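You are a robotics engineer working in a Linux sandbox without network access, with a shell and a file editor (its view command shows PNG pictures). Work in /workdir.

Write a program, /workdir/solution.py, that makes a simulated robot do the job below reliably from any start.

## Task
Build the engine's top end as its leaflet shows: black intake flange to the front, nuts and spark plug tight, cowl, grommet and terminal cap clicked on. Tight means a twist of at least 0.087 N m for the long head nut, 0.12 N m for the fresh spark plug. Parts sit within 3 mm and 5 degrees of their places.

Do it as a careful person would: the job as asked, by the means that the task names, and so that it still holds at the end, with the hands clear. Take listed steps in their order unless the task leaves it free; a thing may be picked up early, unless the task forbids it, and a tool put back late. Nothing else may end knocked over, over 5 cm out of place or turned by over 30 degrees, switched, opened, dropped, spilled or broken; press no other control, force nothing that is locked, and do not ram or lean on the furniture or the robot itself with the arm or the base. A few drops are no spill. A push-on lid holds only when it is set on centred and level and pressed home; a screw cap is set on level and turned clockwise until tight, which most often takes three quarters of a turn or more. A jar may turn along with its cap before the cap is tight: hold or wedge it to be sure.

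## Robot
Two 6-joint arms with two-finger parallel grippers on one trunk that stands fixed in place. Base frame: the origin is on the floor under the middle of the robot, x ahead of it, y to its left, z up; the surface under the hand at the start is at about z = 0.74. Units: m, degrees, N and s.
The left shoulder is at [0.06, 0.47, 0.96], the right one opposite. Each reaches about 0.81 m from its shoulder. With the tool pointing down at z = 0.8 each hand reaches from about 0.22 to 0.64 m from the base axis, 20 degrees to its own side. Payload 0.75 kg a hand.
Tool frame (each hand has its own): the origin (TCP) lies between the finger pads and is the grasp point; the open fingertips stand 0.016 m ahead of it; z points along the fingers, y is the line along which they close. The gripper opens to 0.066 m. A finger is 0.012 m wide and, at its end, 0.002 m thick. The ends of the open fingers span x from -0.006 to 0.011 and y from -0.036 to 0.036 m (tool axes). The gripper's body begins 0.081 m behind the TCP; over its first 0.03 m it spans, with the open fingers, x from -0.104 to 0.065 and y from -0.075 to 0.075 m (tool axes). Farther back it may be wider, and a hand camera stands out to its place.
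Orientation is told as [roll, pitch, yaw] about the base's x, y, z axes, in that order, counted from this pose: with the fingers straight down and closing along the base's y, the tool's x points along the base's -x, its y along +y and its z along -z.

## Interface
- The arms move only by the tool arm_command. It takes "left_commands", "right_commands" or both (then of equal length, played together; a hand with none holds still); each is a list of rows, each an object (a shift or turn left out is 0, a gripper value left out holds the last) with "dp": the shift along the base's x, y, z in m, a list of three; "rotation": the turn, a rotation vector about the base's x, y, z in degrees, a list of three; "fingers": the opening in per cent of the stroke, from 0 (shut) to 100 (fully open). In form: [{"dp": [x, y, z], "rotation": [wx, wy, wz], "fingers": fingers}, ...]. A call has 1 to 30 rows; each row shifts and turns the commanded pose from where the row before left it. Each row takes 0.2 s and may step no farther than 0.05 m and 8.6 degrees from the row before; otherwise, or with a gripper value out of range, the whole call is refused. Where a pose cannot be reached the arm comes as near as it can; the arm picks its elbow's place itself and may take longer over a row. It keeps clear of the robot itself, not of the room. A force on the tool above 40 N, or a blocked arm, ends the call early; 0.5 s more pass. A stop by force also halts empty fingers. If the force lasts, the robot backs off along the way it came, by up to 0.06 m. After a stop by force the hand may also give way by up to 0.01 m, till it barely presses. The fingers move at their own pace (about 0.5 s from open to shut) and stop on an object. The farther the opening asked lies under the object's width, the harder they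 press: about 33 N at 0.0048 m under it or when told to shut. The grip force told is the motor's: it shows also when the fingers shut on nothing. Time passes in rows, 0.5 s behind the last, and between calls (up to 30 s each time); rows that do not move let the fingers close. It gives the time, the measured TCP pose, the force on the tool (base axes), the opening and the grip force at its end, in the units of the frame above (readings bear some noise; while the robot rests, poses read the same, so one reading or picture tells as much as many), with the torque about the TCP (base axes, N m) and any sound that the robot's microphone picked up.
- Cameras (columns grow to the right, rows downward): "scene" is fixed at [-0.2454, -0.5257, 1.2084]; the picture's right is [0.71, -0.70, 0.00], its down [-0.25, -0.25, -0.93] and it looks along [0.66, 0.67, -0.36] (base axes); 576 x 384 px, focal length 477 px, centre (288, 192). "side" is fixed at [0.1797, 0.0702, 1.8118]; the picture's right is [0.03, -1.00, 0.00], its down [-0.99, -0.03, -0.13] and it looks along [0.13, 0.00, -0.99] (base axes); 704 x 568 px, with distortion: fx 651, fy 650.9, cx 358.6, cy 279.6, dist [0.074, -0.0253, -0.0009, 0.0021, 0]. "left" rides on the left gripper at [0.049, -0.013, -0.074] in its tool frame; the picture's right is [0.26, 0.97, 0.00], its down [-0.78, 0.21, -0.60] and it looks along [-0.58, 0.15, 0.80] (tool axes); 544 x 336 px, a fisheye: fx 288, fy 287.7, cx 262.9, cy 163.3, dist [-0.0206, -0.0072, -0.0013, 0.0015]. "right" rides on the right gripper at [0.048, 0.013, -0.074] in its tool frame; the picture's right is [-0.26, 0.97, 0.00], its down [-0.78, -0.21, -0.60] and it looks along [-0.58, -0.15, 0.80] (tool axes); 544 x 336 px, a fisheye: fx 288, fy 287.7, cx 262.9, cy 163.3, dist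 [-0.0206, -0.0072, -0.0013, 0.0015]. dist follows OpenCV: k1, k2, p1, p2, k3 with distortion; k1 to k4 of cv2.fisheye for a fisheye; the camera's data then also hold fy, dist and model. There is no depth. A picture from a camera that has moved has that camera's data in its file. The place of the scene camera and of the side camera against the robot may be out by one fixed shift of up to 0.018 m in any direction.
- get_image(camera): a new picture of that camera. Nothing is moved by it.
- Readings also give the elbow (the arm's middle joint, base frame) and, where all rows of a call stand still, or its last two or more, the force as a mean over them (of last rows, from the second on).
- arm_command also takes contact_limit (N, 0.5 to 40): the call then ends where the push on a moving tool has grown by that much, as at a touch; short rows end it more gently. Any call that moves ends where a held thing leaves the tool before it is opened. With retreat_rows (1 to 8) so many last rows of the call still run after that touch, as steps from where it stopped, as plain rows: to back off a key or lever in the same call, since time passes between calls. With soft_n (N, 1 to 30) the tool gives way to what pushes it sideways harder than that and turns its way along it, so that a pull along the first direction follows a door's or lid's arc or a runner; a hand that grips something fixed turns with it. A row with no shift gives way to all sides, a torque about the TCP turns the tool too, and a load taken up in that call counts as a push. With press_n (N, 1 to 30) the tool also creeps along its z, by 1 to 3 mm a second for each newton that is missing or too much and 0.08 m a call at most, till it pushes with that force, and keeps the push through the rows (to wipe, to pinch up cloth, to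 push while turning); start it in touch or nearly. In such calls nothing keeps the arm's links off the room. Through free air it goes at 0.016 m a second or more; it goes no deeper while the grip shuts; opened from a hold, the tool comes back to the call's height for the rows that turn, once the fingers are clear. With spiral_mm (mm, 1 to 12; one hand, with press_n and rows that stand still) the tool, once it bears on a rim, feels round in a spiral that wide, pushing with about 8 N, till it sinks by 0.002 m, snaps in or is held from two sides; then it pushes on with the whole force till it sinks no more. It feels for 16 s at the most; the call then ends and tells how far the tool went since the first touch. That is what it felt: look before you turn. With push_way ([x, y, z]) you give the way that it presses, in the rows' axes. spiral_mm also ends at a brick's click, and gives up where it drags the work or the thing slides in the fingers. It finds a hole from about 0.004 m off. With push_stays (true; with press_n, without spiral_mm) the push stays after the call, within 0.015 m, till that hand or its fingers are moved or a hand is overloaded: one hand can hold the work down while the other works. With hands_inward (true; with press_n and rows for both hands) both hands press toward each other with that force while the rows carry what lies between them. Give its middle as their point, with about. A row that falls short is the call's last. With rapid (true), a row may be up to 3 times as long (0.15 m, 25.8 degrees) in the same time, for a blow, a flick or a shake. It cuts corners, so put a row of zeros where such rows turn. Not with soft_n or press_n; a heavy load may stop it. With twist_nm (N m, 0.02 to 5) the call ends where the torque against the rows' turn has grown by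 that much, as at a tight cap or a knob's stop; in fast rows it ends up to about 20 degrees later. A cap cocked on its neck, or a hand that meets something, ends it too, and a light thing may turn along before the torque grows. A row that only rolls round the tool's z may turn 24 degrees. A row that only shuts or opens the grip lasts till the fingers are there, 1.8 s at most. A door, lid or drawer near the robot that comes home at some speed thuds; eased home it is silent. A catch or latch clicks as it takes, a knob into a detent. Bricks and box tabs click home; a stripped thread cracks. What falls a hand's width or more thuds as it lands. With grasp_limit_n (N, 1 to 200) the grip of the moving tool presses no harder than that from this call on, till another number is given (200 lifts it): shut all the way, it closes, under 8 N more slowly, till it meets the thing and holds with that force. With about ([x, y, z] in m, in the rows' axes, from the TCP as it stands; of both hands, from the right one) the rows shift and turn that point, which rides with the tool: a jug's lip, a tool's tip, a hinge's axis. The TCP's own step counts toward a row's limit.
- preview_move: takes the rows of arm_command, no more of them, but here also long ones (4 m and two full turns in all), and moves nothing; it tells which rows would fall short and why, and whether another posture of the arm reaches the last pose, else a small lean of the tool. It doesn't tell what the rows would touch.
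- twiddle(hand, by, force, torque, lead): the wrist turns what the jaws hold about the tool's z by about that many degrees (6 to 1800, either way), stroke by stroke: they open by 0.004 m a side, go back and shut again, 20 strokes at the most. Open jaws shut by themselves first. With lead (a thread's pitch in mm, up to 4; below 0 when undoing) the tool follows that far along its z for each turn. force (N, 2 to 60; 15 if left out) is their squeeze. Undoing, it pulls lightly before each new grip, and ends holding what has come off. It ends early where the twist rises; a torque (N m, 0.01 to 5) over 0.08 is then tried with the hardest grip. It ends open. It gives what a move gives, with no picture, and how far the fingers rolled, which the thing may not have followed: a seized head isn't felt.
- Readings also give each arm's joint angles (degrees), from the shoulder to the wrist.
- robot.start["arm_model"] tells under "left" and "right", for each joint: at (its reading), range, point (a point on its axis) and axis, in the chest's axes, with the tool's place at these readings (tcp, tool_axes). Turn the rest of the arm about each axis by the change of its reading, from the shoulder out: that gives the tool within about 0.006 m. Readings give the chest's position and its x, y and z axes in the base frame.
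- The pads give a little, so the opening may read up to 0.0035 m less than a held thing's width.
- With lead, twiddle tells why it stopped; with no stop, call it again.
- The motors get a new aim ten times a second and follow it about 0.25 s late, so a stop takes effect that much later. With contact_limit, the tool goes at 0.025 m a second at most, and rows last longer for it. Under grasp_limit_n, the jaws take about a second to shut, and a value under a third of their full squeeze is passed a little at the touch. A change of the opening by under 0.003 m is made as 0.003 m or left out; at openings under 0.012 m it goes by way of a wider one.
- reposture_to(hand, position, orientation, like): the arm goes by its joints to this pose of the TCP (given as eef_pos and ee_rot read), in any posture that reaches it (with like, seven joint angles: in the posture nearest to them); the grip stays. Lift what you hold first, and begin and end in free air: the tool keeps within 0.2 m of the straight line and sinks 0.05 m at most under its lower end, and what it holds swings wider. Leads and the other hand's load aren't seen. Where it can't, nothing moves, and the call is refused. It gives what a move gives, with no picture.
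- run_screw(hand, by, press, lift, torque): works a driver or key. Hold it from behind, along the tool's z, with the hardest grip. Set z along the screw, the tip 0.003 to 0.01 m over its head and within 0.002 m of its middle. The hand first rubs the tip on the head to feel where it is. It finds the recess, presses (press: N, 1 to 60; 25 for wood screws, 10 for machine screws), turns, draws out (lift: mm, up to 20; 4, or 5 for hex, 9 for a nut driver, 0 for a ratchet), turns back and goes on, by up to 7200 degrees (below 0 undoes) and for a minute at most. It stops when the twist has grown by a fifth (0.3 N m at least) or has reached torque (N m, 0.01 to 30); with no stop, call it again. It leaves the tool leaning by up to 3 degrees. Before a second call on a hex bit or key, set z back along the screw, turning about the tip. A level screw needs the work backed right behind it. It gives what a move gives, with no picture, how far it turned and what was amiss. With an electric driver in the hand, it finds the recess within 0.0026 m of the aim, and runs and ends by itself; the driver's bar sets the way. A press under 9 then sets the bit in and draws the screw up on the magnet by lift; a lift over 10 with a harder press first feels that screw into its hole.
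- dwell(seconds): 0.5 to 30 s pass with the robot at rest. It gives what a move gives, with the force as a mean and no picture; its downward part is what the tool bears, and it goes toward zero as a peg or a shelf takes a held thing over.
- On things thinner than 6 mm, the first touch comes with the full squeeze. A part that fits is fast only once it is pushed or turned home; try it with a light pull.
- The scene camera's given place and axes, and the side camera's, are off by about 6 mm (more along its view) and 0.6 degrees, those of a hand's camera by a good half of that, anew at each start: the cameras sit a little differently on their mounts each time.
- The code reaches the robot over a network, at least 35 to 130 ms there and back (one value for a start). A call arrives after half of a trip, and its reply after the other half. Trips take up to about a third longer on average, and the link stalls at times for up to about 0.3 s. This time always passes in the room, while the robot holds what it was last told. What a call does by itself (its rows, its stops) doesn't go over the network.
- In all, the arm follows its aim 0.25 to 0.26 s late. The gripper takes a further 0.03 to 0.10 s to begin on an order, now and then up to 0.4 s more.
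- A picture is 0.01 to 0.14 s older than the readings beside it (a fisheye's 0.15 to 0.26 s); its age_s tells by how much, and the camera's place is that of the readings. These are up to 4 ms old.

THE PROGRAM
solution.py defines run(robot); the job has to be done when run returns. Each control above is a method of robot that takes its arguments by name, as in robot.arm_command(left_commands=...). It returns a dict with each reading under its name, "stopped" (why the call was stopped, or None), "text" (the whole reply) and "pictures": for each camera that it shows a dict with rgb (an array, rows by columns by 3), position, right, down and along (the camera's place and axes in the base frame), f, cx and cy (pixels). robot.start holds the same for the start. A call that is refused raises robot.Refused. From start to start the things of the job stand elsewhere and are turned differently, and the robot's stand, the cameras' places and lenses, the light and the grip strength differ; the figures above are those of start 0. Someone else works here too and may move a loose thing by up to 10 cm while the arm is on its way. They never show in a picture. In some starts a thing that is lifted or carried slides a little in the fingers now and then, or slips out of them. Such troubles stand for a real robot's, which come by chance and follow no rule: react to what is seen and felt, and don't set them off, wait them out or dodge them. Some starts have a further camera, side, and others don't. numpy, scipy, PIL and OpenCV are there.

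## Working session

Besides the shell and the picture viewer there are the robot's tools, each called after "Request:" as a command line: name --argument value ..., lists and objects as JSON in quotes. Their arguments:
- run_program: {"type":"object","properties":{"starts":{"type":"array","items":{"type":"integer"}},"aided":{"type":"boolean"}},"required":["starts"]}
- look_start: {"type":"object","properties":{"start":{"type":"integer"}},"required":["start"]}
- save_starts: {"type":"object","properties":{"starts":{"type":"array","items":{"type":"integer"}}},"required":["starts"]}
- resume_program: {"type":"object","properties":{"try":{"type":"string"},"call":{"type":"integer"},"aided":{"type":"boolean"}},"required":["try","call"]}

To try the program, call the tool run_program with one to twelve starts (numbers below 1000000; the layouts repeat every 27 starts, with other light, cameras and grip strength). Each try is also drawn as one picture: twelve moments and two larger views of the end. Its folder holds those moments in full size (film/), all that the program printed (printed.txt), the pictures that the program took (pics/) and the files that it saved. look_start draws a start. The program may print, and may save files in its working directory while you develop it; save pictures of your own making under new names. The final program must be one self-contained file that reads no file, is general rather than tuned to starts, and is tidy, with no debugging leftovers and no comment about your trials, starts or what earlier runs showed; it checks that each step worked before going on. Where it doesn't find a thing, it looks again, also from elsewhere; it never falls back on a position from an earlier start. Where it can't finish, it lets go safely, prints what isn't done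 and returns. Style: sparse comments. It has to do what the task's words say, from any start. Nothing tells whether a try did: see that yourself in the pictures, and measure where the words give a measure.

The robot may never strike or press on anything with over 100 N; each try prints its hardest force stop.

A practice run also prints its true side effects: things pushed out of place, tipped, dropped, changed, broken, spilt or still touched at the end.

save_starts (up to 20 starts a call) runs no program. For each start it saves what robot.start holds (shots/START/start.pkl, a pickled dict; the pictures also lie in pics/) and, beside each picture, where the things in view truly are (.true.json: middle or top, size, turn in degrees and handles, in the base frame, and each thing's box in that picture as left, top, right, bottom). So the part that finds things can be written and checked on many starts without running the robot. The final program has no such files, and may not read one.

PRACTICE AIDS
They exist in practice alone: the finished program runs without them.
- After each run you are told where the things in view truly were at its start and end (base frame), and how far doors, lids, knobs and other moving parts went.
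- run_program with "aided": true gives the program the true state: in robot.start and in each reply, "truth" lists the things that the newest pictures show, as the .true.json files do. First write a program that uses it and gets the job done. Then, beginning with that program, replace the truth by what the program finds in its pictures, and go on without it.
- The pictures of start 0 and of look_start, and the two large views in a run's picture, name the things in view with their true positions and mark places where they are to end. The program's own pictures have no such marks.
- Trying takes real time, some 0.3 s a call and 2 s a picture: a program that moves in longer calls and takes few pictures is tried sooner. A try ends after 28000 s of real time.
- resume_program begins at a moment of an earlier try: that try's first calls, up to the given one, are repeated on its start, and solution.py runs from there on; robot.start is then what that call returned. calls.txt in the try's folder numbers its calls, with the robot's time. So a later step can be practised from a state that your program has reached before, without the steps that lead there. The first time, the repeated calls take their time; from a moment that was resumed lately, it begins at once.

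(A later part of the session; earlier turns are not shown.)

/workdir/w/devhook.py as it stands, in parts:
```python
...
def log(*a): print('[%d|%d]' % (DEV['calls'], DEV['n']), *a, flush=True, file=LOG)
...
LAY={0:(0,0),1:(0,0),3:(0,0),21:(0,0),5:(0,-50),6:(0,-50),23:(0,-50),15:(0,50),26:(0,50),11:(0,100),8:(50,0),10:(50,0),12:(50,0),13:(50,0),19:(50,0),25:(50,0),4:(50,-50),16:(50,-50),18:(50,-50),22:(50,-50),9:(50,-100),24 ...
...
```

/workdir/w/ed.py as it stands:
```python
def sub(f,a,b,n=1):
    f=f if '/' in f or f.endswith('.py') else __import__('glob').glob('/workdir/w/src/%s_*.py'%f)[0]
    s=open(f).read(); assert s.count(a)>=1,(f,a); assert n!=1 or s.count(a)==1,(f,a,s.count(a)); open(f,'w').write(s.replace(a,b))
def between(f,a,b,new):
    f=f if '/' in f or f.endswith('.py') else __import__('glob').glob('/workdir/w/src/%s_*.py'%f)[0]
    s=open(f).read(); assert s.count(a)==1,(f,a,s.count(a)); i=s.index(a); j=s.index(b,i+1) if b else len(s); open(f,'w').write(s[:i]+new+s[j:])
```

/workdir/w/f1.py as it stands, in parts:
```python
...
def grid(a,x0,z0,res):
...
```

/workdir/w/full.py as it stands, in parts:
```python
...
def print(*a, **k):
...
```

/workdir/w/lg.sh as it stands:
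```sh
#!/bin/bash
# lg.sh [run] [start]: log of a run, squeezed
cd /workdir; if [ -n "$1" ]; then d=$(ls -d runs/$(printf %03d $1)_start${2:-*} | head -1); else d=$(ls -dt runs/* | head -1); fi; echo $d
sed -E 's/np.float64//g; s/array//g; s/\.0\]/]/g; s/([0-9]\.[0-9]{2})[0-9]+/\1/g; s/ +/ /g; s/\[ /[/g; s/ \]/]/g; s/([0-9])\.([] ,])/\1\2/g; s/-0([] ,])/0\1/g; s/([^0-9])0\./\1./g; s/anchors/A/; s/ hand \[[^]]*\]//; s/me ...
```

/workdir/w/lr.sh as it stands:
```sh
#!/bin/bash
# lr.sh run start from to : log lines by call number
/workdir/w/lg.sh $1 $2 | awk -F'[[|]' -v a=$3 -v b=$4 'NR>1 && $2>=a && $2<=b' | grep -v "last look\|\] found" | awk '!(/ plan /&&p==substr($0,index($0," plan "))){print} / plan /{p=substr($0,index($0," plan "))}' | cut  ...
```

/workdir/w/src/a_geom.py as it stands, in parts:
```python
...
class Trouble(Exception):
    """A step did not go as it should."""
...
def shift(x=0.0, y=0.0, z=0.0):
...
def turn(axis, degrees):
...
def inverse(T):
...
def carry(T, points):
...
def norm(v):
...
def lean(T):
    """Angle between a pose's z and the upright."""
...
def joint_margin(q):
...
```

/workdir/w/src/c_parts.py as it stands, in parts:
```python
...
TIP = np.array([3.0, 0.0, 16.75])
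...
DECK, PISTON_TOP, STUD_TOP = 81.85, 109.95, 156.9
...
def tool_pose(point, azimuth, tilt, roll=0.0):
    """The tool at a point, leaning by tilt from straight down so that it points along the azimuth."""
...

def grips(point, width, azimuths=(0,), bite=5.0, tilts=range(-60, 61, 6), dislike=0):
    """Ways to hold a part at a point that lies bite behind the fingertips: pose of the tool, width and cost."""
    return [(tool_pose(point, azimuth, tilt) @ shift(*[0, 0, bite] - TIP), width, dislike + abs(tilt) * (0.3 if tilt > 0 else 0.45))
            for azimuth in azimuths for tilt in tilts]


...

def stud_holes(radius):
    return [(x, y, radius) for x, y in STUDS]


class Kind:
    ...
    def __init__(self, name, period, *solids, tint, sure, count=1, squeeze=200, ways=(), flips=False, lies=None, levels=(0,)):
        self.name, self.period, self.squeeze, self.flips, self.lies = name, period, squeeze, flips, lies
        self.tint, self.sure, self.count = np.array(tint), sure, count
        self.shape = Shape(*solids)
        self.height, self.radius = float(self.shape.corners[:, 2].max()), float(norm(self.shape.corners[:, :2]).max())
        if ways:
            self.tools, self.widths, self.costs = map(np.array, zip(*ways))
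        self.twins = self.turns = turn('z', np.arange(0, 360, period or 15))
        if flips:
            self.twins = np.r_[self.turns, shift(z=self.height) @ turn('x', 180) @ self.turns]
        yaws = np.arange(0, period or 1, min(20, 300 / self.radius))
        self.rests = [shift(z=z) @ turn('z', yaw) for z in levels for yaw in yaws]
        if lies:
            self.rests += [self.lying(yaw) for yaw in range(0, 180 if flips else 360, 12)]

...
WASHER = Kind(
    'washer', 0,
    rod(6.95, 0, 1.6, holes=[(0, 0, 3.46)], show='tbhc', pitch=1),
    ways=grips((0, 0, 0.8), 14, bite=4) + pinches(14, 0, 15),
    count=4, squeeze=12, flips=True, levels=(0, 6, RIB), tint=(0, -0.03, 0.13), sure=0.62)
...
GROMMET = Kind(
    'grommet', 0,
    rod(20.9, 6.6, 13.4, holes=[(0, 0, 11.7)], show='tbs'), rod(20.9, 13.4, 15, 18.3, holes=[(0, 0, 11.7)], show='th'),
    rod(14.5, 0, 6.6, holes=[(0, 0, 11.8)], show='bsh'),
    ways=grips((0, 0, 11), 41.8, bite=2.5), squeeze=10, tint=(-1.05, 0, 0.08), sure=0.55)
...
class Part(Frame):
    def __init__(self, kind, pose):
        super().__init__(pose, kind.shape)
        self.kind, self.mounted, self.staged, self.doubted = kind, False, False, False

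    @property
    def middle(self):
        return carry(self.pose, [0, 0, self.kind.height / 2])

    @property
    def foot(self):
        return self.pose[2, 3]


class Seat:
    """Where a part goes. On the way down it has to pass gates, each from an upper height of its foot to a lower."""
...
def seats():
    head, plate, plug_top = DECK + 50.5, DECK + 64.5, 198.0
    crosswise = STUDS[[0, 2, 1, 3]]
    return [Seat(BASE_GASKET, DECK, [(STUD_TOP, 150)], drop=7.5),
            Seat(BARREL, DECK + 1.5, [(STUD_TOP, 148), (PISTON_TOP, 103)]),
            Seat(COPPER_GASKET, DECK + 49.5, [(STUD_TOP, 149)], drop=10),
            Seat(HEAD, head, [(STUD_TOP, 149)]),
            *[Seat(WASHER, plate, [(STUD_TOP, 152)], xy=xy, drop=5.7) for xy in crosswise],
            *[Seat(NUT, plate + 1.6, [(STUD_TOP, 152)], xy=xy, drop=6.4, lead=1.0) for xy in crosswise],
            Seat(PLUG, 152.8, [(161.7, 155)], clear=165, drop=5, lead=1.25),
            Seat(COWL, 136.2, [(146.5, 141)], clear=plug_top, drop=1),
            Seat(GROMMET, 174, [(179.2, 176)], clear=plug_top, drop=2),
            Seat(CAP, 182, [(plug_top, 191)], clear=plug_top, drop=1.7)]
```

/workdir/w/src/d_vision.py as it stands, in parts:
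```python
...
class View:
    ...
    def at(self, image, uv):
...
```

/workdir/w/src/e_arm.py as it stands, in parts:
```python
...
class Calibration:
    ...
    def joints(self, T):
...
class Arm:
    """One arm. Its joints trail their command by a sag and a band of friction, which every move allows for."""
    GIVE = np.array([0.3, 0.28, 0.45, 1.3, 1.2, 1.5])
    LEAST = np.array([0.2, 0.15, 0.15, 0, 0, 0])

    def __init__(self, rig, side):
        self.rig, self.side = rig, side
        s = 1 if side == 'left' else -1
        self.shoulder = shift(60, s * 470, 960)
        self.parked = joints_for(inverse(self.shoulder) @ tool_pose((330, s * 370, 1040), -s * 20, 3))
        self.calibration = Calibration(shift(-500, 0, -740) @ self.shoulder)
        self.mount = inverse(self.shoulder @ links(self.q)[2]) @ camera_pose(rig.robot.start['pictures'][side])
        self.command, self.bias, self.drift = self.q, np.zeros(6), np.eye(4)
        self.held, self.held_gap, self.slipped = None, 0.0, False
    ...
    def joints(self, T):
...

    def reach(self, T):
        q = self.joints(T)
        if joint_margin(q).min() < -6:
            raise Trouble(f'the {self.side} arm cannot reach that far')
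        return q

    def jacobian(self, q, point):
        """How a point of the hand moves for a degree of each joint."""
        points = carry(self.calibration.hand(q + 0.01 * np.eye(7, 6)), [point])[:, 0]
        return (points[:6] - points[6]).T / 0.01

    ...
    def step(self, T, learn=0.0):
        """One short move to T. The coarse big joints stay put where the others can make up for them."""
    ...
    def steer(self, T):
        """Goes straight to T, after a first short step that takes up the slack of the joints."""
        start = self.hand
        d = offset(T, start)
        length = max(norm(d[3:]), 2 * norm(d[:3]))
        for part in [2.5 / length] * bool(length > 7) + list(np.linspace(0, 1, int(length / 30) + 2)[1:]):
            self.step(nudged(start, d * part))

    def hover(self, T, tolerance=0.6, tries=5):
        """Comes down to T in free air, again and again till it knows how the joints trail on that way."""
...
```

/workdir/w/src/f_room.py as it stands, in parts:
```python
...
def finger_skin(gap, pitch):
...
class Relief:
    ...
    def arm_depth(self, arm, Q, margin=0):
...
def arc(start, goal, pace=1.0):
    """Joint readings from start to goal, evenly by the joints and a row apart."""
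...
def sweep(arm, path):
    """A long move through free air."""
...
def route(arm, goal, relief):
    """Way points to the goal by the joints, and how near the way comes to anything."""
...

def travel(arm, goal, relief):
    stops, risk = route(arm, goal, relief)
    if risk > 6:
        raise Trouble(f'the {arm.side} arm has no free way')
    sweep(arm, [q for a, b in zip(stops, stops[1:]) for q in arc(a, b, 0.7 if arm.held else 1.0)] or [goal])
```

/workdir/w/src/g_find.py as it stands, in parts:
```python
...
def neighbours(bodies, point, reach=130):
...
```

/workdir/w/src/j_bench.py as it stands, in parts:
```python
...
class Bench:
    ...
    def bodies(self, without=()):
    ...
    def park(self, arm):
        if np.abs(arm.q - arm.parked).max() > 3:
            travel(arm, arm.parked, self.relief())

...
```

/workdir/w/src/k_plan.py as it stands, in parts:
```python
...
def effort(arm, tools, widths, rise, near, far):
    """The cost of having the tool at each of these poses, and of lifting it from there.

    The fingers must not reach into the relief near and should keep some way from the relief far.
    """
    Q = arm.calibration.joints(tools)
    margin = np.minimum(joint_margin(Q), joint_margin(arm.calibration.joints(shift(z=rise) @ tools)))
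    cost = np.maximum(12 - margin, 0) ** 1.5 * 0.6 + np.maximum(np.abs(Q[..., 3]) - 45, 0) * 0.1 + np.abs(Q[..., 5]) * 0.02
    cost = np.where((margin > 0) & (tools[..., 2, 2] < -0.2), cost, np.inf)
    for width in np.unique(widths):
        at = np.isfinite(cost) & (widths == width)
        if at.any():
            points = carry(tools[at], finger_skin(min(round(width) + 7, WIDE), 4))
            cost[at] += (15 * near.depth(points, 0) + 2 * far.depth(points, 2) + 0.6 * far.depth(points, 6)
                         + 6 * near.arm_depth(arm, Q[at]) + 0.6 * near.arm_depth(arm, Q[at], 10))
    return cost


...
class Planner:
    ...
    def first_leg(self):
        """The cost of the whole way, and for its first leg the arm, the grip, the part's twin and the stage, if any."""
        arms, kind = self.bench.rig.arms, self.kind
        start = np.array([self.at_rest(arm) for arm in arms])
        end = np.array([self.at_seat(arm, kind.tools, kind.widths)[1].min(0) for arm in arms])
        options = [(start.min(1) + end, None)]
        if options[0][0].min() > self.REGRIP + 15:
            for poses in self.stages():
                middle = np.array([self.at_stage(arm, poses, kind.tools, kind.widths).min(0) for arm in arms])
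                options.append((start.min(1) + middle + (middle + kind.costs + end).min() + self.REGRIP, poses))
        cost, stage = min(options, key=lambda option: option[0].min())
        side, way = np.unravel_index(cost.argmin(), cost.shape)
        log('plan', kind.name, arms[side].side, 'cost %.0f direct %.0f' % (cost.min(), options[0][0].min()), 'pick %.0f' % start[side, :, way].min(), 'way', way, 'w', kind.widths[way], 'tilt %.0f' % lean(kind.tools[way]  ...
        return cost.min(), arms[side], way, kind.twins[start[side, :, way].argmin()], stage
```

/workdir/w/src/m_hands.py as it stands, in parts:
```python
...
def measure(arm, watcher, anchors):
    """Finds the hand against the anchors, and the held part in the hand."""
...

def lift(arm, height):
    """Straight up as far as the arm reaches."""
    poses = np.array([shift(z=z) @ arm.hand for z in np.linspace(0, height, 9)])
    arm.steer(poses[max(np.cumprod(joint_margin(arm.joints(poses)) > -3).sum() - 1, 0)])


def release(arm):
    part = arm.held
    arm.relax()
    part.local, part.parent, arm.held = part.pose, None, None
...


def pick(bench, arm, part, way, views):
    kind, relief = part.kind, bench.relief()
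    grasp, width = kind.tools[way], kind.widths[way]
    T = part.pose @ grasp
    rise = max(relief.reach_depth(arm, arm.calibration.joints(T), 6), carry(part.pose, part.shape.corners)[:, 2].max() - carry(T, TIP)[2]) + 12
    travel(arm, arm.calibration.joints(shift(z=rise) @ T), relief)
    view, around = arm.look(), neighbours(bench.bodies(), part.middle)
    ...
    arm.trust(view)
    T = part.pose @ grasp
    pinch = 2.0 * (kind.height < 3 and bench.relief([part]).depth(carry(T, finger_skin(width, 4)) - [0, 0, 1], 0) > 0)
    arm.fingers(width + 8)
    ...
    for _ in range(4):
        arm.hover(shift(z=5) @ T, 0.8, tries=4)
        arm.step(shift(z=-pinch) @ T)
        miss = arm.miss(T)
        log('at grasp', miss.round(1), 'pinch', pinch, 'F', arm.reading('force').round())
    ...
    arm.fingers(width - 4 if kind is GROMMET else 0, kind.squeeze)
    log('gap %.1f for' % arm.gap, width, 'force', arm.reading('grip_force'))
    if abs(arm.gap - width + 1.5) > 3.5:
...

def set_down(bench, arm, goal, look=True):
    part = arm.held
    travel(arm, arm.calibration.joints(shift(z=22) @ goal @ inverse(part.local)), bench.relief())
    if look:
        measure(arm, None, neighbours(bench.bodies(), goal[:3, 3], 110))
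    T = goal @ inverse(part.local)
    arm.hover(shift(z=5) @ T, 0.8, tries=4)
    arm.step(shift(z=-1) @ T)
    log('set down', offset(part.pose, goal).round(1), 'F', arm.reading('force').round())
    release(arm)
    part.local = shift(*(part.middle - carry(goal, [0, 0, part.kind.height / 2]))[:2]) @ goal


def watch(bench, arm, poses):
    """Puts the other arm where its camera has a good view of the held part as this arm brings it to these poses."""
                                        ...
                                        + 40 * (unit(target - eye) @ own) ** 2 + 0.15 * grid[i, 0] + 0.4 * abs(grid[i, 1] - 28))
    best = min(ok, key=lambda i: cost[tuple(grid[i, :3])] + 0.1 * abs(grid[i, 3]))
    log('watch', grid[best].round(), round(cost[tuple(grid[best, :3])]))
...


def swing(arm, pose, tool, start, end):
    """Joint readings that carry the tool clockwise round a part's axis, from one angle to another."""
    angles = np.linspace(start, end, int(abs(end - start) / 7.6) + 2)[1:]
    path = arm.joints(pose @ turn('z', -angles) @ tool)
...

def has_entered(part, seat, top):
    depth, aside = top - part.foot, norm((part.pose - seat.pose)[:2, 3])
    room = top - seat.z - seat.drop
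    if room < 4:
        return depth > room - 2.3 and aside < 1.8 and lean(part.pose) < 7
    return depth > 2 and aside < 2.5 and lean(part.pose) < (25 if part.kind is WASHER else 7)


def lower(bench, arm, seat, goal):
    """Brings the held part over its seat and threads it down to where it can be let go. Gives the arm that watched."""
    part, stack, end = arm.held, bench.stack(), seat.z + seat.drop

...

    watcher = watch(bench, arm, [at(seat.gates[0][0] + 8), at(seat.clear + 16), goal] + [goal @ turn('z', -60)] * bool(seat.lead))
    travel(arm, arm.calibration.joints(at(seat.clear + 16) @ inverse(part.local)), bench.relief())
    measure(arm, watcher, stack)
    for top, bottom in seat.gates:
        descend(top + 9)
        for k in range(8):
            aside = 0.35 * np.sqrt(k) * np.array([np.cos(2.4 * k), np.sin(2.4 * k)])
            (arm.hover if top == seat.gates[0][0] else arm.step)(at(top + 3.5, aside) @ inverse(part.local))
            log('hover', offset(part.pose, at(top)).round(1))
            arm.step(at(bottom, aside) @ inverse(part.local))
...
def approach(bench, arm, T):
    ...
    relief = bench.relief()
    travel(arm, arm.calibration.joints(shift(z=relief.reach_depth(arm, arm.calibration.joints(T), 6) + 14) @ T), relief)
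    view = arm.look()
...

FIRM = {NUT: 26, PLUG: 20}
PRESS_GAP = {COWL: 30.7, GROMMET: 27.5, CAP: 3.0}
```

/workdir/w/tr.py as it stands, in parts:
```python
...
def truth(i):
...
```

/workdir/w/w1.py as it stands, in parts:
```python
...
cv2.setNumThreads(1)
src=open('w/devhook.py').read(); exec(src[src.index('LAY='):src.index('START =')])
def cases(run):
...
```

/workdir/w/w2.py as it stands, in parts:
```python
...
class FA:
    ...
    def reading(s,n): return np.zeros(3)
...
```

View /workdir/start0/pics/000_side.png

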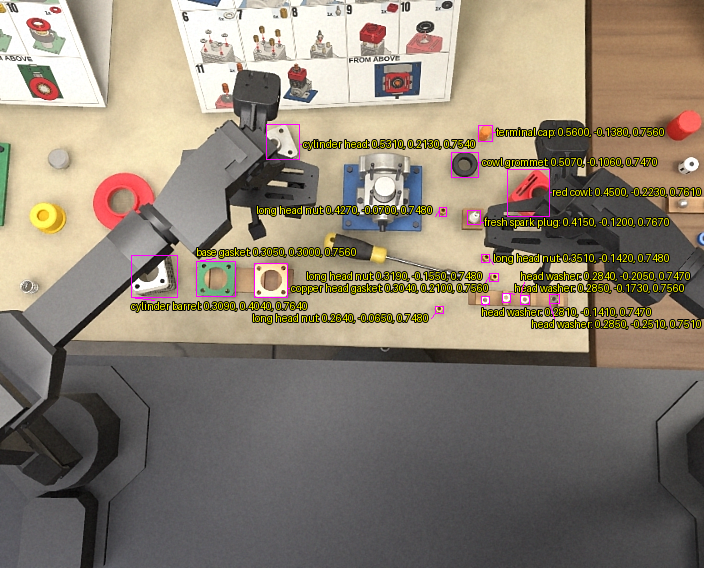

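```bash
cd /workdir; grep "=== deliver" runs/049_start164/log.txt | cut -c1-70 | awk '{printf "%s %s %s %s %s; ", $1,$4,$(NF-2),$(NF-1),$NF}'; echo; python w/sm.py 49; ls runs | wc -l; cat w/slips.py | head -30; cat w/tr.py
```

```text
[188|45] 0 t=230 real 347; [236|49] 0 t=311 real 410; [302|64] 1 t=383 real 493; [351|68] 1 t=443 real 543; [431|84] 2 t=525 real 625; [494|95] 3 t=604 real 709; [567|108] 4 t=686 real 816; [659|125] 4 t=788 real 951; [705|130] 4 t=864 real 1028; [760|141] 5 t=941 real 1191; [818|152] 5 t=1019 real 1362; [847|155] 5 t=1069 real 1400; [908|160] 6 t=1161 real 1482; [933|164] 6 t=1207 real 1516; [1252|235] 7 t=1620 real 1811; [1568|306] 8 t=2035 real 2120; [1736|320] 9 t=2355 real 2824; [1745|322] 9 t=2371 real 2838; [1777|325] 9 t=2429 real 2887; [1823|329] 9 t=2502 real 2950; [2000|343] 10 t=2857 real 3371; [2227|361] 11 t=3304 real 3993; 
162(0): 0 1 2 3h 4<not on its@517>+<fingers missed@563>+<fingers missed@599>++<right arm cannot@680>+<fingers missed@720>FAIL 5<not on its@773>+<fingers missed@804>+<fingers missed@835>+<fingers missed@859>+<right arm cannot@905>+<slipped from fingers@962>FAIL 6<slipped from fingers@988>+<slipped from fingers@1030>+<slipped from fingers@1089>+<slipped from fingers@1131>+<no longer where@1144>+<slipped from fingers@1191>FAIL 7<does not show@1258>+<does not show@1315>+<slipped from fingers@1365>+<slipped from fingers@1425><not on its@1442>+<no longer where@1469>FAIL 8h<slipped from fingers@1535> 9 10hhh 11 12hhhhhhh<does not go@2477>+r<left arm has@2526><left arm has@2526><left arm has@2526><left arm has@2526><left arm has@2526>FAIL
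164(2): 0+ 1+ 2 3 4hh<not on its@659>+<right arm cannot@695>+ 5<not on its@818>+<fingers missed@847>+<slipped from fingers@890> 6<no longer where@933>+FAIL 7FAIL 8 9<no longer where@1745>+<slipped from fingers@1773>++ 10 11
167(5): 0 1<no longer where@272>++ 2 3 4<not on its@577>+hh<right arm cannot@653>+<right arm cannot@714>+<not on its@778>+<right arm cannot@816>+<right arm cannot@864>FAIL 5<fingers missed@903>+ 6<not on its@1011>+<no longer where@1040>+<no longer where@1049>+FAIL 7rFAIL 8h 9 10 11
170(8): 0 1 2 3 4<fingers missed@499>+<fingers missed@524>+<fingers missed@556>+<fingers missed@583>+<right arm cannot@634>+ 5h<not on its@776>+<slipped from fingers@808>+<slipped from fingers@838>+<no longer where@867>+rhhh<right arm cannot@966><right arm cannot@966>FAIL<right arm cannot@966><right arm cannot@966><right arm cannot@966><right arm cannot@966><right arm cannot@966><right arm cannot@966>FAIL<right arm cannot@966><right arm cannot@966><right arm cannot@966><right arm cannot@966><right arm cannot@966><right arm cannot@966>FAIL<right arm cannot@966><right arm cannot@966><right arm cannot@966><right arm cannot@966><right arm cannot@966><right arm cannot@966>FAIL<right arm cannot@966><right arm cannot@966><right arm cannot@966><right arm cannot@966><right arm cannot@966><right arm cannot@966>FAIL<right arm cannot@966><right arm cannot@966><right arm cannot@966><right arm cannot@966><right arm cannot@966><right arm cannot@966>FAIL<right arm cannot@966><right arm cannot@966><right arm cannot@966><right arm cannot@966><right arm cannot@966><right arm cannot@966>FAIL<right arm cannot@966><right arm cannot@966><right arm cannot@966><right arm cannot@966><right arm cannot@966><right arm cannot@966>FAIL
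173(11): 0 1 2<does not show@396>+<does not show@462>+h<sticks on its@538>+<does not show@599>+hhhhhhh<does not go@720>F<left arm was@729>FAILF<left arm was@740>F<left arm was@751>F<left arm was@762>F<left arm was@770>F<left arm was@778>F<left arm was@789>FAILFF
179(17): 0 1+<left arm has@352>+ 2 3 4<fingers missed@605>+<fingers missed@639>+<fingers missed@677>+<fingers missed@702>+ 5<fingers missed@795>+<fingers missed@820>+ 6<fingers missed@908>+<fingers missed@937>+<fingers missed@965>+<fingers missed@1001>+<fingers missed@1041>+<fingers missed@1068>FAIL 7<fingers missed@1095>+<fingers missed@1137>+<fingers missed@1179>+ 8+ 9 10 11+
100
import sys,glob,re; sys.path.insert(0,'/workdir/w')
from tc import *
run=int(sys.argv[1])
for d in sorted(glob.glob('/workdir/runs/%03d_start*'%run)):
    s=int(d.split('start')[-1]); T={e['call']:e for e in trace(run,s)}; g=None
    for l in open(d+'/log.txt'):
        m=re.match(r'\[(\d+)\|',l)
        if not m: continue
        c=int(m[1])
        if ' gap ' in l and ' for ' in l: g=c
        if 'slipped' in l:
            e=T[c]; p=T[max(k for k in T if k<c)]; f=lambda e:(e['hand']@[3,0,16.75,1])[:3].round().astype(int)
            print(s,c,l.split()[3],'+%d'%(c-g),e['name'][:3],len(e['rows']),f(p),'->',f(e),'gap %.1f->%.1f'%(p['gap'],e['gap']),str(e['stopped'])[8:18])
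import json,glob,os
def truth(i):
    T={}
    for c in ['side','scene','left','right']:
        f='shots/%d/pics/000_%s.true.json'%(i,c)
        if not os.path.exists(f): continue
        for t in json.load(open(f))['things']:
            T[(t['name'],tuple(t['centre']))]=t
    return sorted(T.values(),key=lambda t:t['name'])
```

```bash
cd /workdir; cat > /tmp/ws.py <<'E'
import sys; sys.path.insert(0,'w'); import tr, numpy as np
src=open('w/devhook.py').read(); exec(src[src.index('LAY='):src.index('START =')])
for s in range(27):
    T=tr.truth(s); O=np.array([440+LAY[s][0],30+LAY[s][1],740.]); out=[]
    for t in T:
        if 'washer' in t['name']:
            c=np.array(t['centre'])*1e3; out.append('%2.0f/%2.0f'%(c[2]-740,t.get('tilt',0))); r=[np.hypot(c[0]-60,c[1]-y) for y in (470,-470)]
    print(s,' '.join(out),'rack L%.0f R%.0f'%tuple(r),'engine L%.0f R%.0f'%tuple(np.hypot(O[0]-60,O[1]-y) for y in (470,-470)))
E
python /tmp/ws.py
```

```text
0  7/ 0 16/ 0  7/ 0 11/43 rack L755 R314 engine L581 R628
1 16/ 0  7/ 0 16/ 0 16/ 0 rack L765 R307 engine L581 R628
2 16/ 0 16/ 0  7/ 0 16/ 0 rack L846 R362 engine L686 R658
3 16/ 0 16/ 0  7/ 0 16/ 0 rack L765 R307 engine L581 R628
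4 16/ 0 16/ 0 16/ 0 16/ 0 rack L828 R318 engine L652 R622
5 16/ 0 16/ 0 16/ 0 16/ 0 rack L813 R276 engine L620 R589
6 16/ 0  7/ 0  7/ 0  7/ 0 rack L798 R284 engine L620 R589
7 16/ 0  7/ 0 12/47 16/ 0 rack L892 R343 engine L722 R625
8  7/ 0 16/ 0 16/ 0  7/ 0 rack L770 R357 engine L615 R659
9 16/ 0 16/ 0 10/31 16/ 0 rack L875 R296 engine L690 R587
10 16/ 0  7/ 0 16/ 0 16/ 0 rack L781 R345 engine L615 R659
11 16/ 0  7/ 0 16/ 0 16/ 0 rack L670 R382 engine L510 R710
12 16/ 0  7/ 0 16/ 0 16/ 0 rack L781 R345 engine L615 R659
13 16/ 0 16/ 0  7/ 0 16/ 0 rack L781 R345 engine L615 R659
14 16/ 0 16/ 0  7/ 0 16/ 0 rack L755 R416 engine L618 R730
15 16/ 0  7/ 0 16/ 0 16/ 0 rack L717 R343 engine L545 R669
16 16/ 0 16/ 0 16/ 0  7/ 0 rack L816 R327 engine L652 R622
17 16/ 0  7/ 0 16/ 0 16/ 0 rack L822 R429 engine L689 R729
18 16/ 0 16/ 0 16/ 0 16/ 0 rack L828 R318 engine L652 R622
19 16/ 0  7/ 0 16/ 0 16/ 0 rack L781 R345 engine L615 R659
20 16/ 0 16/ 0  7/ 0 16/ 0 rack L800 R386 engine L651 R693
21 16/ 0 11/46 16/ 0 16/ 0 rack L765 R307 engine L581 R628
22 16/ 0  7/ 0 16/ 0 16/ 0 rack L828 R318 engine L652 R622
23 16/ 0 16/ 0  7/ 0 16/ 0 rack L813 R276 engine L620 R589
24 16/ 0 11/46  7/ 0 16/ 0 rack L688 R414 engine L548 R738
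25 16/ 0  7/ 0 16/ 0 16/ 0 rack L781 R345 engine L615 R659
26 16/ 0 16/ 0  7/ 0 16/ 0 rack L717 R343 engine L545 R669
```

```bash
cd /workdir; w/lr.sh 49 167 490 790 190
```

```text
[493|105] at grasp [-1.3 .2 -.7] pinch .0 F [-3 2 1]
[494|105] gap 22.4 for 22 force 32.9
[496|105] watch [200 20 109 0] 39
[503|107] M .78/237 .53/270 A .55 .60 grip [0 -.2 .1 -.3 -.1 .1] at [-1.4 .6 169.3] lean .2 gap 22.4 F [-3 0 -4] TRUE[-1 0 183] err[-.4 .6 0] yaw -1 tilt 1
[507|109] M .78/236 .53/272 A .68 .64 grip [0 0 -.1 0 0 0] at [-1.3 .9 163.8] lean .2 gap 22.4 F [-3 4 -2] TRUE[-1 0 178] err[-.3 .9 -.5] tilt 1
[509|109] hover [.2 .3 -.1 -.2 -.2 2.9]
[513|111] M .80/233 .54/271 A .64 .64 grip [0 .3 .1 .1 0 0] at [-.2 -.3 146] lean .6 gap 22.4 F [8 -9 0] TRUE[0 -1 160] err[-.1 .6 -.4] tilt 1
[518|113] M .76/218 .59/251 A .45 .68 grip [.2 -1.3 .2 -.4 0 .2] at [0 .7 133] lean 1.4 gap 22.4 F [7 -8 1] TRUE[0 0 147] err[-.2 1 -.4] yaw -1 tilt 1
[526|115] check head .68 [.6 -.1 .2] lean .2 yaw -180 TRUE[1 0 147] err[-.4 -.1 -.8] tilt 0
[526|115] === deliver 4 washer t=670 real 817
[526|115] plan washer right cost 11 direct 11 pick 11 way 13 w 14 tilt 18 
[537|117] examine washer right [((.93), ([-.42, -.52, -.03]), 1)] TRUE[-155 -203 16] err[-.8 -.2 -.2] tilt 0
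[547|118] at grasp [-.7 -.4 -.7] pinch .0 F [-2 -2 2]
[548|118] gap 12.8 for 14 force 10.0
[551|118] watch [200 20 -110 0] 51
[559|120] M .83/29 .74/27 A .74 .63 grip [-.6 -3.8 .1 -2.6 -.8 4.2] at [23.2 21.3 167] lean 3.8 gap 12.8 F [-4 -6 -1] TRUE[21 19 170] err[2.2 2.2 -2.2] tilt 1
[561|120] hover [0 .1 -.3 -.1 -.5 3.7]
[565|122] M .86/29 .50/26 A .64 .61 grip [1.1 1.5 -.2 -.3 -.1 .3] at [21.2 20.7 154.8] lean 1.3 gap 12.8 F [3 3 1] TRUE[19 19 159] err[2.2 1.7 -3.4] tilt 4
[569|124] M .62/29 .67/30 A .63 .61 grip [-.6 -24.7 .1 -.4 -.1 -1] at [20.2 20.2 154] lean 25.2 gap 12.5 F [4 5 0] TRUE[17 18 157] err[3 2 -2.3] tilt 13
[577|126] check washer .27 [.2 -.5 .4] lean .5 yaw 45 TRUE[15 11 148] err[5.2 8.5 -.5] tilt 180
[577|126] TROUBLE the washer is not on its seat
[577|126] === deliver 4 washer t=739 real 898
[588|128] examine washer right [((.91), ([-.64, -.39, -.01]), 0)] TRUE[-155 -247 16] err[-1 -.1 -.2] tilt 0
[598|129] at grasp [.1 0 -.6] pinch .0 F [-1 -1 2]
[599|129] gap 13.1 for 14 force 9.8
[602|129] watch [200 20 -110 0] 51
[610|131] M .82/28 .52/27 A .69 .65 grip [.2 -2.5 0 -2 -.3 2.8] at [21.7 21.3 170.5] lean 2.5 gap 12.5 F [3 4 0] TRUE[21 20 172] err[.7 1.3 -.7] tilt 0
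[614|133] M .71/28 .32/28 A .65 .64 grip [-.2 .1 .1 0 -.1 .1] at [19.1 20.1 165] lean .3 gap 12.5 F [-5 -6 -2] TRUE[18 19 167] err[1.1 1.1 -1.2] tilt 2
[616|133] hover [0 0 0 .4 -.1 3.1]
[620|135] M .76/25 .52/23 A .63 .62 grip [-.2 -3.7 .1 -1.5 -.1 2] at [21.7 22.1 152.8] lean 4.0 gap 12.5 F [3 3 2] TRUE[19 20 156] err[2.6 2 -2.4] tilt 1
[632|135] hover [.4 .5 -.1 -.9 1.2 2]
[636|137] M .68/28 .61/31 A .60 .66 grip [-.4 2.8 .1 1.9 .6 -3.3] at [17.6 19.4 157.9] lean 2.7 gap 12.5 F [6 7 0] TRUE[18 19 159] err[-.4 .4 -.3] tilt 3
[647|137] hover [.1 .1 -.1 .2 -.6 .2]
[651|139] M .90/21 .68/22 A .57 .65 grip [.1 -6.5 0 -2.1 -.5 2.6] at [22 22.1 151.4] lean 6.7 gap 12.5 F [5 6 2] TRUE[20 20 155] err[1.9 2 -2.8] tilt 6
[653|139] TROUBLE the right arm cannot reach that far
[659|139] set down [-.1 -.4 .4 1.4 .6 -.4] F [0 -1 1]
[663|139] === deliver 4 washer t=846 real 1033
[663|139] plan washer right cost 9 direct 9 pick 9 way 13 w 14 tilt 18 
[674|141] examine washer right [((.92), ([-.36, -.32, -.11]), 1)] TRUE[-155 -159 16] err[-.7 -.1 0] tilt 0
[674|141] plan washer right cost 8 direct 8 pick 8 way 13 w 14 tilt 18 
[690|142] at grasp [-.3 -.3 -.6] pinch .0 F [-1 -2 1]
[691|142] gap 13.4 for 14 force 9.2
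[694|142] watch [200 20 -110 0] 51
[702|144] M .76/29 .61/28 A .69 .67 grip [.5 -3 -.1 -.6 -.4 1.6] at [21.7 20.3 171.3] lean 3.4 gap 13.4 F [1 1 2] TRUE[21 19 173] err[.7 1.3 -.9] tilt 1
[706|146] M .55/29 .55/31 A .63 .66 grip [.1 2.4 .1 -.3 -.1 .2] at [19.2 19.9 165] lean 2.5 gap 13.4 F [-4 -4 0] TRUE[18 19 167] err[1.2 1 -1.2] tilt 3
[708|146] hover [0 0 -.2 0 -.1 3.6]
[712|148] M .73/22 .61/18 A .55 .64 grip [.4 -8.8 -.2 -1.3 -.3 2.3] at [22.3 22 150.6] lean 9.2 gap 13.4 F [2 1 6] TRUE[20 20 154] err[2.3 1.9 -2.6] tilt 5
[714|148] TROUBLE the right arm cannot reach that far
[721|148] set down [-.4 .2 -.1 -.8 -1.3 -2.1] F [-1 -2 2]
[725|148] === deliver 4 washer t=935 real 1176
[725|148] plan washer right cost 12 direct 12 pick 11 way 13 w 14 tilt 18 
[736|150] examine washer right [((.97), ([-.56, -.12, .2]), 1)] TRUE[-155 -291 16] err[-.9 .2 -.3] tilt 0
[736|150] plan washer right cost 11 direct 11 pick 11 way 13 w 14 tilt 18 
[746|151] at grasp [-.2 -.5 -.3] pinch .0 F [-2 0 2]
[747|151] gap 12.8 for 14 force 10.0
[750|151] watch [200 20 -110 0] 51
[758|153] M .61/28 .72/25 A .72 .66 grip [-.4 -5.1 .1 -1.9 -.6 4.2] at [23.1 21 167.5] lean 5.2 gap 12.5 F [5 6 -1] TRUE[21 19 171] err[2.1 1.9 -2.7] tilt 1
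[766|153] hover [.4 .5 -.1 -.5 -.1 3.3]
[770|155] M .74/27 .86/14 A .65 .65 grip [-.8 -22.1 -.1 0 .1 -2.1] at [20 19.8 153.8] lean 22.3 gap 12.5 F [6 6 3] TRUE[18 18 157] err[1.8 1.6 -2.5] tilt 19
[778|157] check washer .35 [.9 -.6 -.2] lean .6 yaw 46 TRUE[18 17 154] err[2.9 2.4 -7] tilt 61
[778|157] TROUBLE the washer is not on its seat
[778|157] === deliver 4 washer t=1010 real 1259
[789|159] examine washer right [((.92), ([-2.99, .99, .07]), 1)] TRUE[-156 -201 16] err[-1.2 -.2 -.1] tilt 0
```

```bash
cd /workdir; python w/sh.py 49 167 6 0.6 105-125
```

```text
20
```

View /workdir/w/m.png

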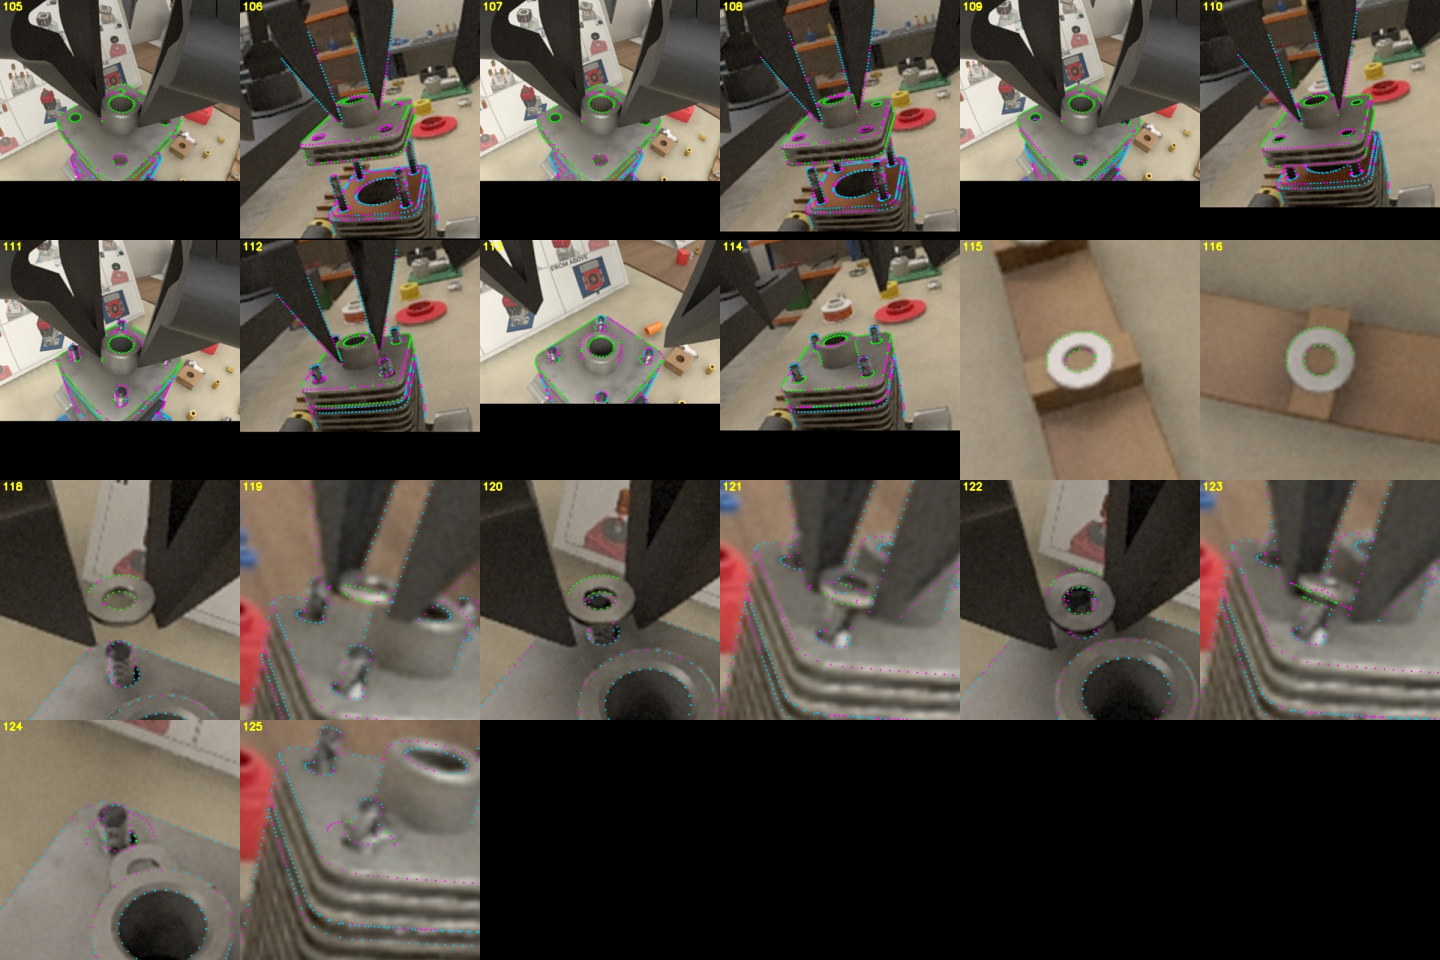

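```bash
cd /workdir/w; cp -r src src_049b; cat > /tmp/e1.py <<'E'
import sys; sys.path.insert(0,'/workdir/w')
from ed import *
between('c','def grips(','def stud_holes','''def grips(point, width, azimuths=(0,), bite=5.0, tilts=range(-60, 61, 6), dislike=0, asides=(0,)):
    """Ways to hold a part at a point that lies bite behind the fingertips: pose of the tool, width, cost, and False for no pinch."""
    return [(tool_pose(point, azimuth, tilt) @ shift(*[aside, 0, bite] - TIP), width,
             dislike + 4 * abs(aside) + abs(tilt) * (0.3 if tilt > 0 else 0.45), False)
            for aside in asides for azimuth in azimuths for tilt in tilts]


def pinches(width, azimuth, dislike):
    """Ways to take a thin part off a surface, with the fingertips' lower corner on that surface."""
    out = []
    for side in 1, -1:
        for tilt, inset in (0, 4.7), (0, 2.9), (6, 2.9), (12, 2.2), (18, 1.6), (26, 1.2), (34, 1):
            tool = tool_pose((-side * inset, 0, 0.4), 0, side * tilt) @ shift(*-TIP - [side * 4.7, 0, 0])
            out.append((turn('z', azimuth) @ tool, width, dislike + 1.5 * tilt + 2 * (4.7 - inset), True))
    return out


''')
sub('c','self.tools, self.widths, self.costs = map','self.tools, self.widths, self.costs, self.pinched = map')
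sub('c','ways=grips((0, 0, 0.8), 14, bite=4) + pinches','ways=grips((0, 0, 0.8), 14, bite=3.3, asides=(0, -2, 2)) + pinches')
sub('c','Seat(WASHER, plate, [(STUD_TOP, 152)], xy=xy, drop=5.7)','Seat(WASHER, plate, [(STUD_TOP, 152.8)], xy=xy, drop=7.3)')

between('e','    def reach(self, T):','    def jacobian','''    def reach(self, T):
        """Joint readings for T. Where it is out of reach, the hand leans about its point as little as it has to."""
        point = shift(*carry(T, self.point))
        Q = self.joints(point @ self.LEANS @ inverse(point) @ T)
        possible = joint_margin(Q) > -5
        if not possible.any():
            raise Trouble(f'the {self.side} arm cannot reach that far')
        return Q[possible.argmax()]

''')
sub('e','''0.15, 0, 0, 0])
''','''0.15, 0, 0, 0])
    LEANS = np.array([turn('z', way) @ turn('y', angle) @ turn('z', -way) for angle in range(25) for way in range(0, 360, 45)])
''')
sub('e','''        for part in [2.5 / length] * bool(length > 7) + list''','''        for part in ([2.5 / length] if length > 7 else []) + list''')
sub('e','''    def reach(self, T):''','''    @property
    def is_parked(self):
        return np.abs(self.q - self.parked).max() < 3

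    def reach(self, T):''')
sub('j','if np.abs(arm.q - arm.parked).max() > 3:','if not arm.is_parked:')
between('f','def travel(',None,'''def travel(arm, goal, relief, make_way=True):
    """Goes to these joint readings clear of all things. The other arm makes way if it has to and holds nothing."""
    stops, risk = route(arm, goal, relief)
    other = arm.rig.other(arm)
    if risk > 6 and make_way and not (other.held or other.is_parked):
        travel(other, other.parked, relief, False)
        stops, risk = route(arm, goal, relief)
    if risk > 6:
        raise Trouble(f'the {arm.side} arm has no free way')
    sweep(arm, [q for a, b in zip(stops, stops[1:]) for q in arc(a, b, 0.7 if arm.held else 1.0)] or [goal])
''')

sub('k','''            cost[at] += (15 * near.depth(points, 0) + 2 * far.depth(points, 2) + 0.6 * far.depth(points, 6)
''','''            shut = carry(tools[at], finger_skin(round(width) + 3, 4))
            cost[at] += (15 * np.maximum(near.depth(points, 0), far.depth(shut, 0)) + 2 * far.depth(points, 2) + 0.6 * far.depth(points, 6)
''')
sub('k','''kind.tools, kind.widths)[1].min(0) for arm in arms])
''','''kind.tools, kind.widths)[1].min(0) for arm in arms]) + 60 * kind.pinched
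''')

between('m','def lift(','def release','''def lift(arm, height):
    arm.steer(shift(z=height) @ arm.hand)


''')
between('m','def pick(','    kind, relief = part.kind, bench.relief()','''def come_down(arm, T):
    for _ in range(4):
        arm.hover(shift(z=5) @ T, 0.8, tries=4)
        arm.step(T)
        miss = arm.miss(T)
        log('at grasp', miss.round(1), 'F', arm.reading('force').round())
        if norm(miss[:2]) < 1.3 and -2 < miss[2] < 1.2:
            break


def touch_down(arm, T):
    """Rests the fingertips lightly on the surface at T, after a firmer touch that tells its true height."""
    felt = False
    for _ in range(7):
        arm.hover(shift(z=4) @ T, 0.7, tries=3)
        arm.step(shift(z=-0.7 if felt else -2.4) @ T)
        miss = arm.miss(T)
        log('touch', miss.round(2), 'F', arm.reading('force').round())
        if felt and norm(miss[:2]) < 1.2 and abs(miss[2]) < 0.25:
            break
        if miss[2] < (0 if felt else 2.5):
            T, felt = shift(z=miss[2]) @ T, True


def pick(bench, arm, part, way, views):
''')
sub('m','''    grasp, width = kind.tools[way], kind.widths[way]
''','''    grasp, width, pinch = kind.tools[way], kind.widths[way], kind.pinched[way]
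''')
sub('m','travel(arm, arm.calibration.joints(shift(z=rise) @ T), relief)','travel(arm, arm.reach(shift(z=rise) @ T), relief)')
between('m','    pinch = 2.0 *',"    log('gap %.1f for'",'''    arm.fingers(width + (5.5 if pinch else 8))
    arm.steer(shift(z=11) @ T)
    (touch_down if pinch else come_down)(arm, T)
    arm.fingers(width - 4 if kind is GROMMET else 0, PINCH if pinch else kind.squeeze)
''')
sub('m',"""width, 'force', arm.reading('grip_force'))""","""width, 'force', arm.reading('grip_force'), 'miss', arm.miss(T).round(1))""")
sub('m','FIRM = {','PINCH = 5\nFIRM = {')
between('m','def set_down(',"    arm.hover(shift(z=5) @ T, 0.8, tries=4)\n    arm.step(shift(z=-1) @ T)\n    log('set down'",'''def set_down(bench, arm, goal, look=True):
    part, relief = arm.held, bench.relief()

    def lowest():
        T = goal @ inverse(part.local)
        fingers = carry(T, finger_skin(round(arm.gap) + 3, 4))
        return shift(z=max(relief.depth(fingers, 0), relief.arm_depth(arm, arm.joints(T)) - 2)) @ T
    travel(arm, arm.reach(shift(z=22) @ lowest()), relief)
    if look:
        measure(arm, None, neighbours(bench.bodies(), goal[:3, 3], 110))
    T = lowest()
''')
between('m','    best = min(ok, key=lambda i: cost[','\n\ndef swing','''    for i in sorted(ok, key=lambda i: cost[tuple(grid[i, :3])] + 0.1 * abs(grid[i, 3]))[:12:2]:
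        if route(watcher, Q[i], relief)[1] < 3:
            log('watch', grid[i].round(), round(cost[tuple(grid[i, :3])]))
            travel(watcher, Q[i], relief)
            return watcher
    return None
''')
between('m','def has_entered','def lower','''def has_entered(part, seat, top):
    depth, aside, slant = top - part.foot, norm((part.pose - seat.pose)[:2, 3]), lean(part.pose)
    room = top - seat.z - seat.drop
    if part.kind is WASHER:
        return depth > 1.6 + 0.08 * slant and aside < 2 and slant < 20
    if room < 4:
        return depth > room - 2.3 and aside < 1.8 and slant < 7
    return depth > 2 and aside < 2.5 and slant < 7


''')
between('m','    watcher = watch(bench, arm, [at(','    for top, bottom in seat.gates','''    grip = part.local
    travel(arm, arm.reach(at(seat.clear + 16) @ inverse(grip)), bench.relief())
    watcher = watch(bench, arm, [at(seat.gates[0][0] + 8), at(seat.clear + 16), goal] + [goal @ turn('z', -60)] * bool(seat.lead))
    measure(arm, watcher, stack)
''')
sub('m','''        for k in range(8):
''','''        for k in range(8):
            if lean(inverse(grip) @ part.local) > 22:
                raise Trouble(f'the {part.kind.name} has turned in the fingers')
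''')
sub('m','travel(arm, arm.calibration.joints(shift(z=relief.reach_depth','travel(arm, arm.reach(shift(z=relief.reach_depth')
E
python /tmp/e1.py; cd ..; grep -n "check washer" runs/049_start1*/log.txt | sed -E 's/runs.049_start//; s/.log.txt:[0-9]+//; s/ +/ /g' | cut -c1-150; cat w/w7.py | head -20
```

```text
162:[517|117] check washer 0.33 [0. 0.3 1.8] lean 0.2 yaw 44 TRUE[ 19. 9. 148.] err[ 1.1 11.3 1. ] yaw -0 tilt 180
162:[773|152] check washer 0.43 [-0. 0.4 0.5] lean 0.7 yaw 60 TRUE[-20. -20. 148.] err[-0. 0.4 -0.3] yaw 0 tilt 0
162:[1442|232] check washer 0.28 [ 0.6 -0.2 0.2] lean 0.2 yaw 45 TRUE[ -7. -24. 148.] err[27.6 3.8 -0.7] yaw -0 tilt 180
164:[659|125] check washer 0.30 [0.1 0.5 1.8] lean 0.3 yaw 44 TRUE[ 12. 14. 148.] err[8.1 6.5 0.9] yaw 0 tilt 180
164:[760|141] check washer 0.54 [-0.2 -0.6 0.9] lean 1.0 yaw 44 TRUE[ 20. 20. 149.] err[-0.2 -0.5 -1. ] yaw 0 tilt 9
164:[818|152] check washer 0.43 [-0.4 -0.5 0.7] lean 0.5 yaw 45 TRUE[-20. -20. 148.] err[-0.4 -0.5 -0.2] yaw 0 tilt 0
164:[908|160] check washer 0.52 [0.4 0.2 0.4] lean 0.5 yaw 45 TRUE[-20. -20. 148.] err[ 0.4 0.2 -0.5] yaw 0 tilt 0
167:[577|126] check washer 0.27 [ 0.2 -0.5 0.4] lean 0.5 yaw 45 TRUE[ 15. 11. 148.] err[ 5.2 8.5 -0.5] yaw 0 tilt 180
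167:[778|157] check washer 0.35 [ 0.9 -0.6 -0.2] lean 0.6 yaw 46 TRUE[ 18. 17. 154.] err[ 2.9 2.4 -7. ] yaw -0 tilt 61
167:[958|185] check washer 0.49 [-0.1 0.1 -0.5] lean 0.2 yaw 45 TRUE[-20. -20. 148.] err[-0.1 0.1 -1.4] yaw -0 tilt 0
167:[1011|196] check washer 0.23 [ 0.1 0.4 -0.1] lean 0.6 yaw -15 TRUE[-20. 20. 148.] err[ 0.1 0.4 -0.9] yaw 0 tilt 0
170:[711|134] check washer 0.60 [-0.4 -1.1 -0.2] lean 0.3 yaw 45 TRUE[ 20. 20. 148.] err[-0.4 -1.1 -1.1] yaw -0 tilt 0
170:[776|147] check washer 0.34 [ 0.2 -1.1 0.7] lean 0.6 yaw 45 TRUE[-20. -20. 154.] err[ 0.2 -1.1 -6.2] yaw -0 tilt 35
179:[770|140] check washer 0.65 [-0. 0.2 0. ] lean 0.7 yaw 44 TRUE[ 20. 20. 148.] err[-0. 0.3 -0.8] yaw 0 tilt 0
179:[876|157] check washer 0.45 [0.6 0.6 0.2] lean 0.1 yaw 45 TRUE[-20. -20. 148.] err[ 0.6 0.6 -0.7] yaw -0 tilt 0
179:[1256|199] check washer 0.67 [ 0.3 0.7 -0.2] lean 0.1 yaw 60 TRUE[ 20. -20. 148.] err[ 0.3 0.7 -1. ] yaw 0 tilt 0
import pickle,sys; sys.path.insert(0,'w')
from mont import mont
E,IM=pickle.load(open('/tmp/w31.pkl','rb')); want=[tuple(map(int,a.split(':'))) for a in sys.argv[1:]]
mont([IM[2*i+k] for i,e in enumerate(E) if (e[0],e[1]) in want for k in (0,1)],4,'w/m.png',1,['%d %d'%(e[0],e[1]+k) for e in E if (e[0],e[1]) in want for k in (0,1)])
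```

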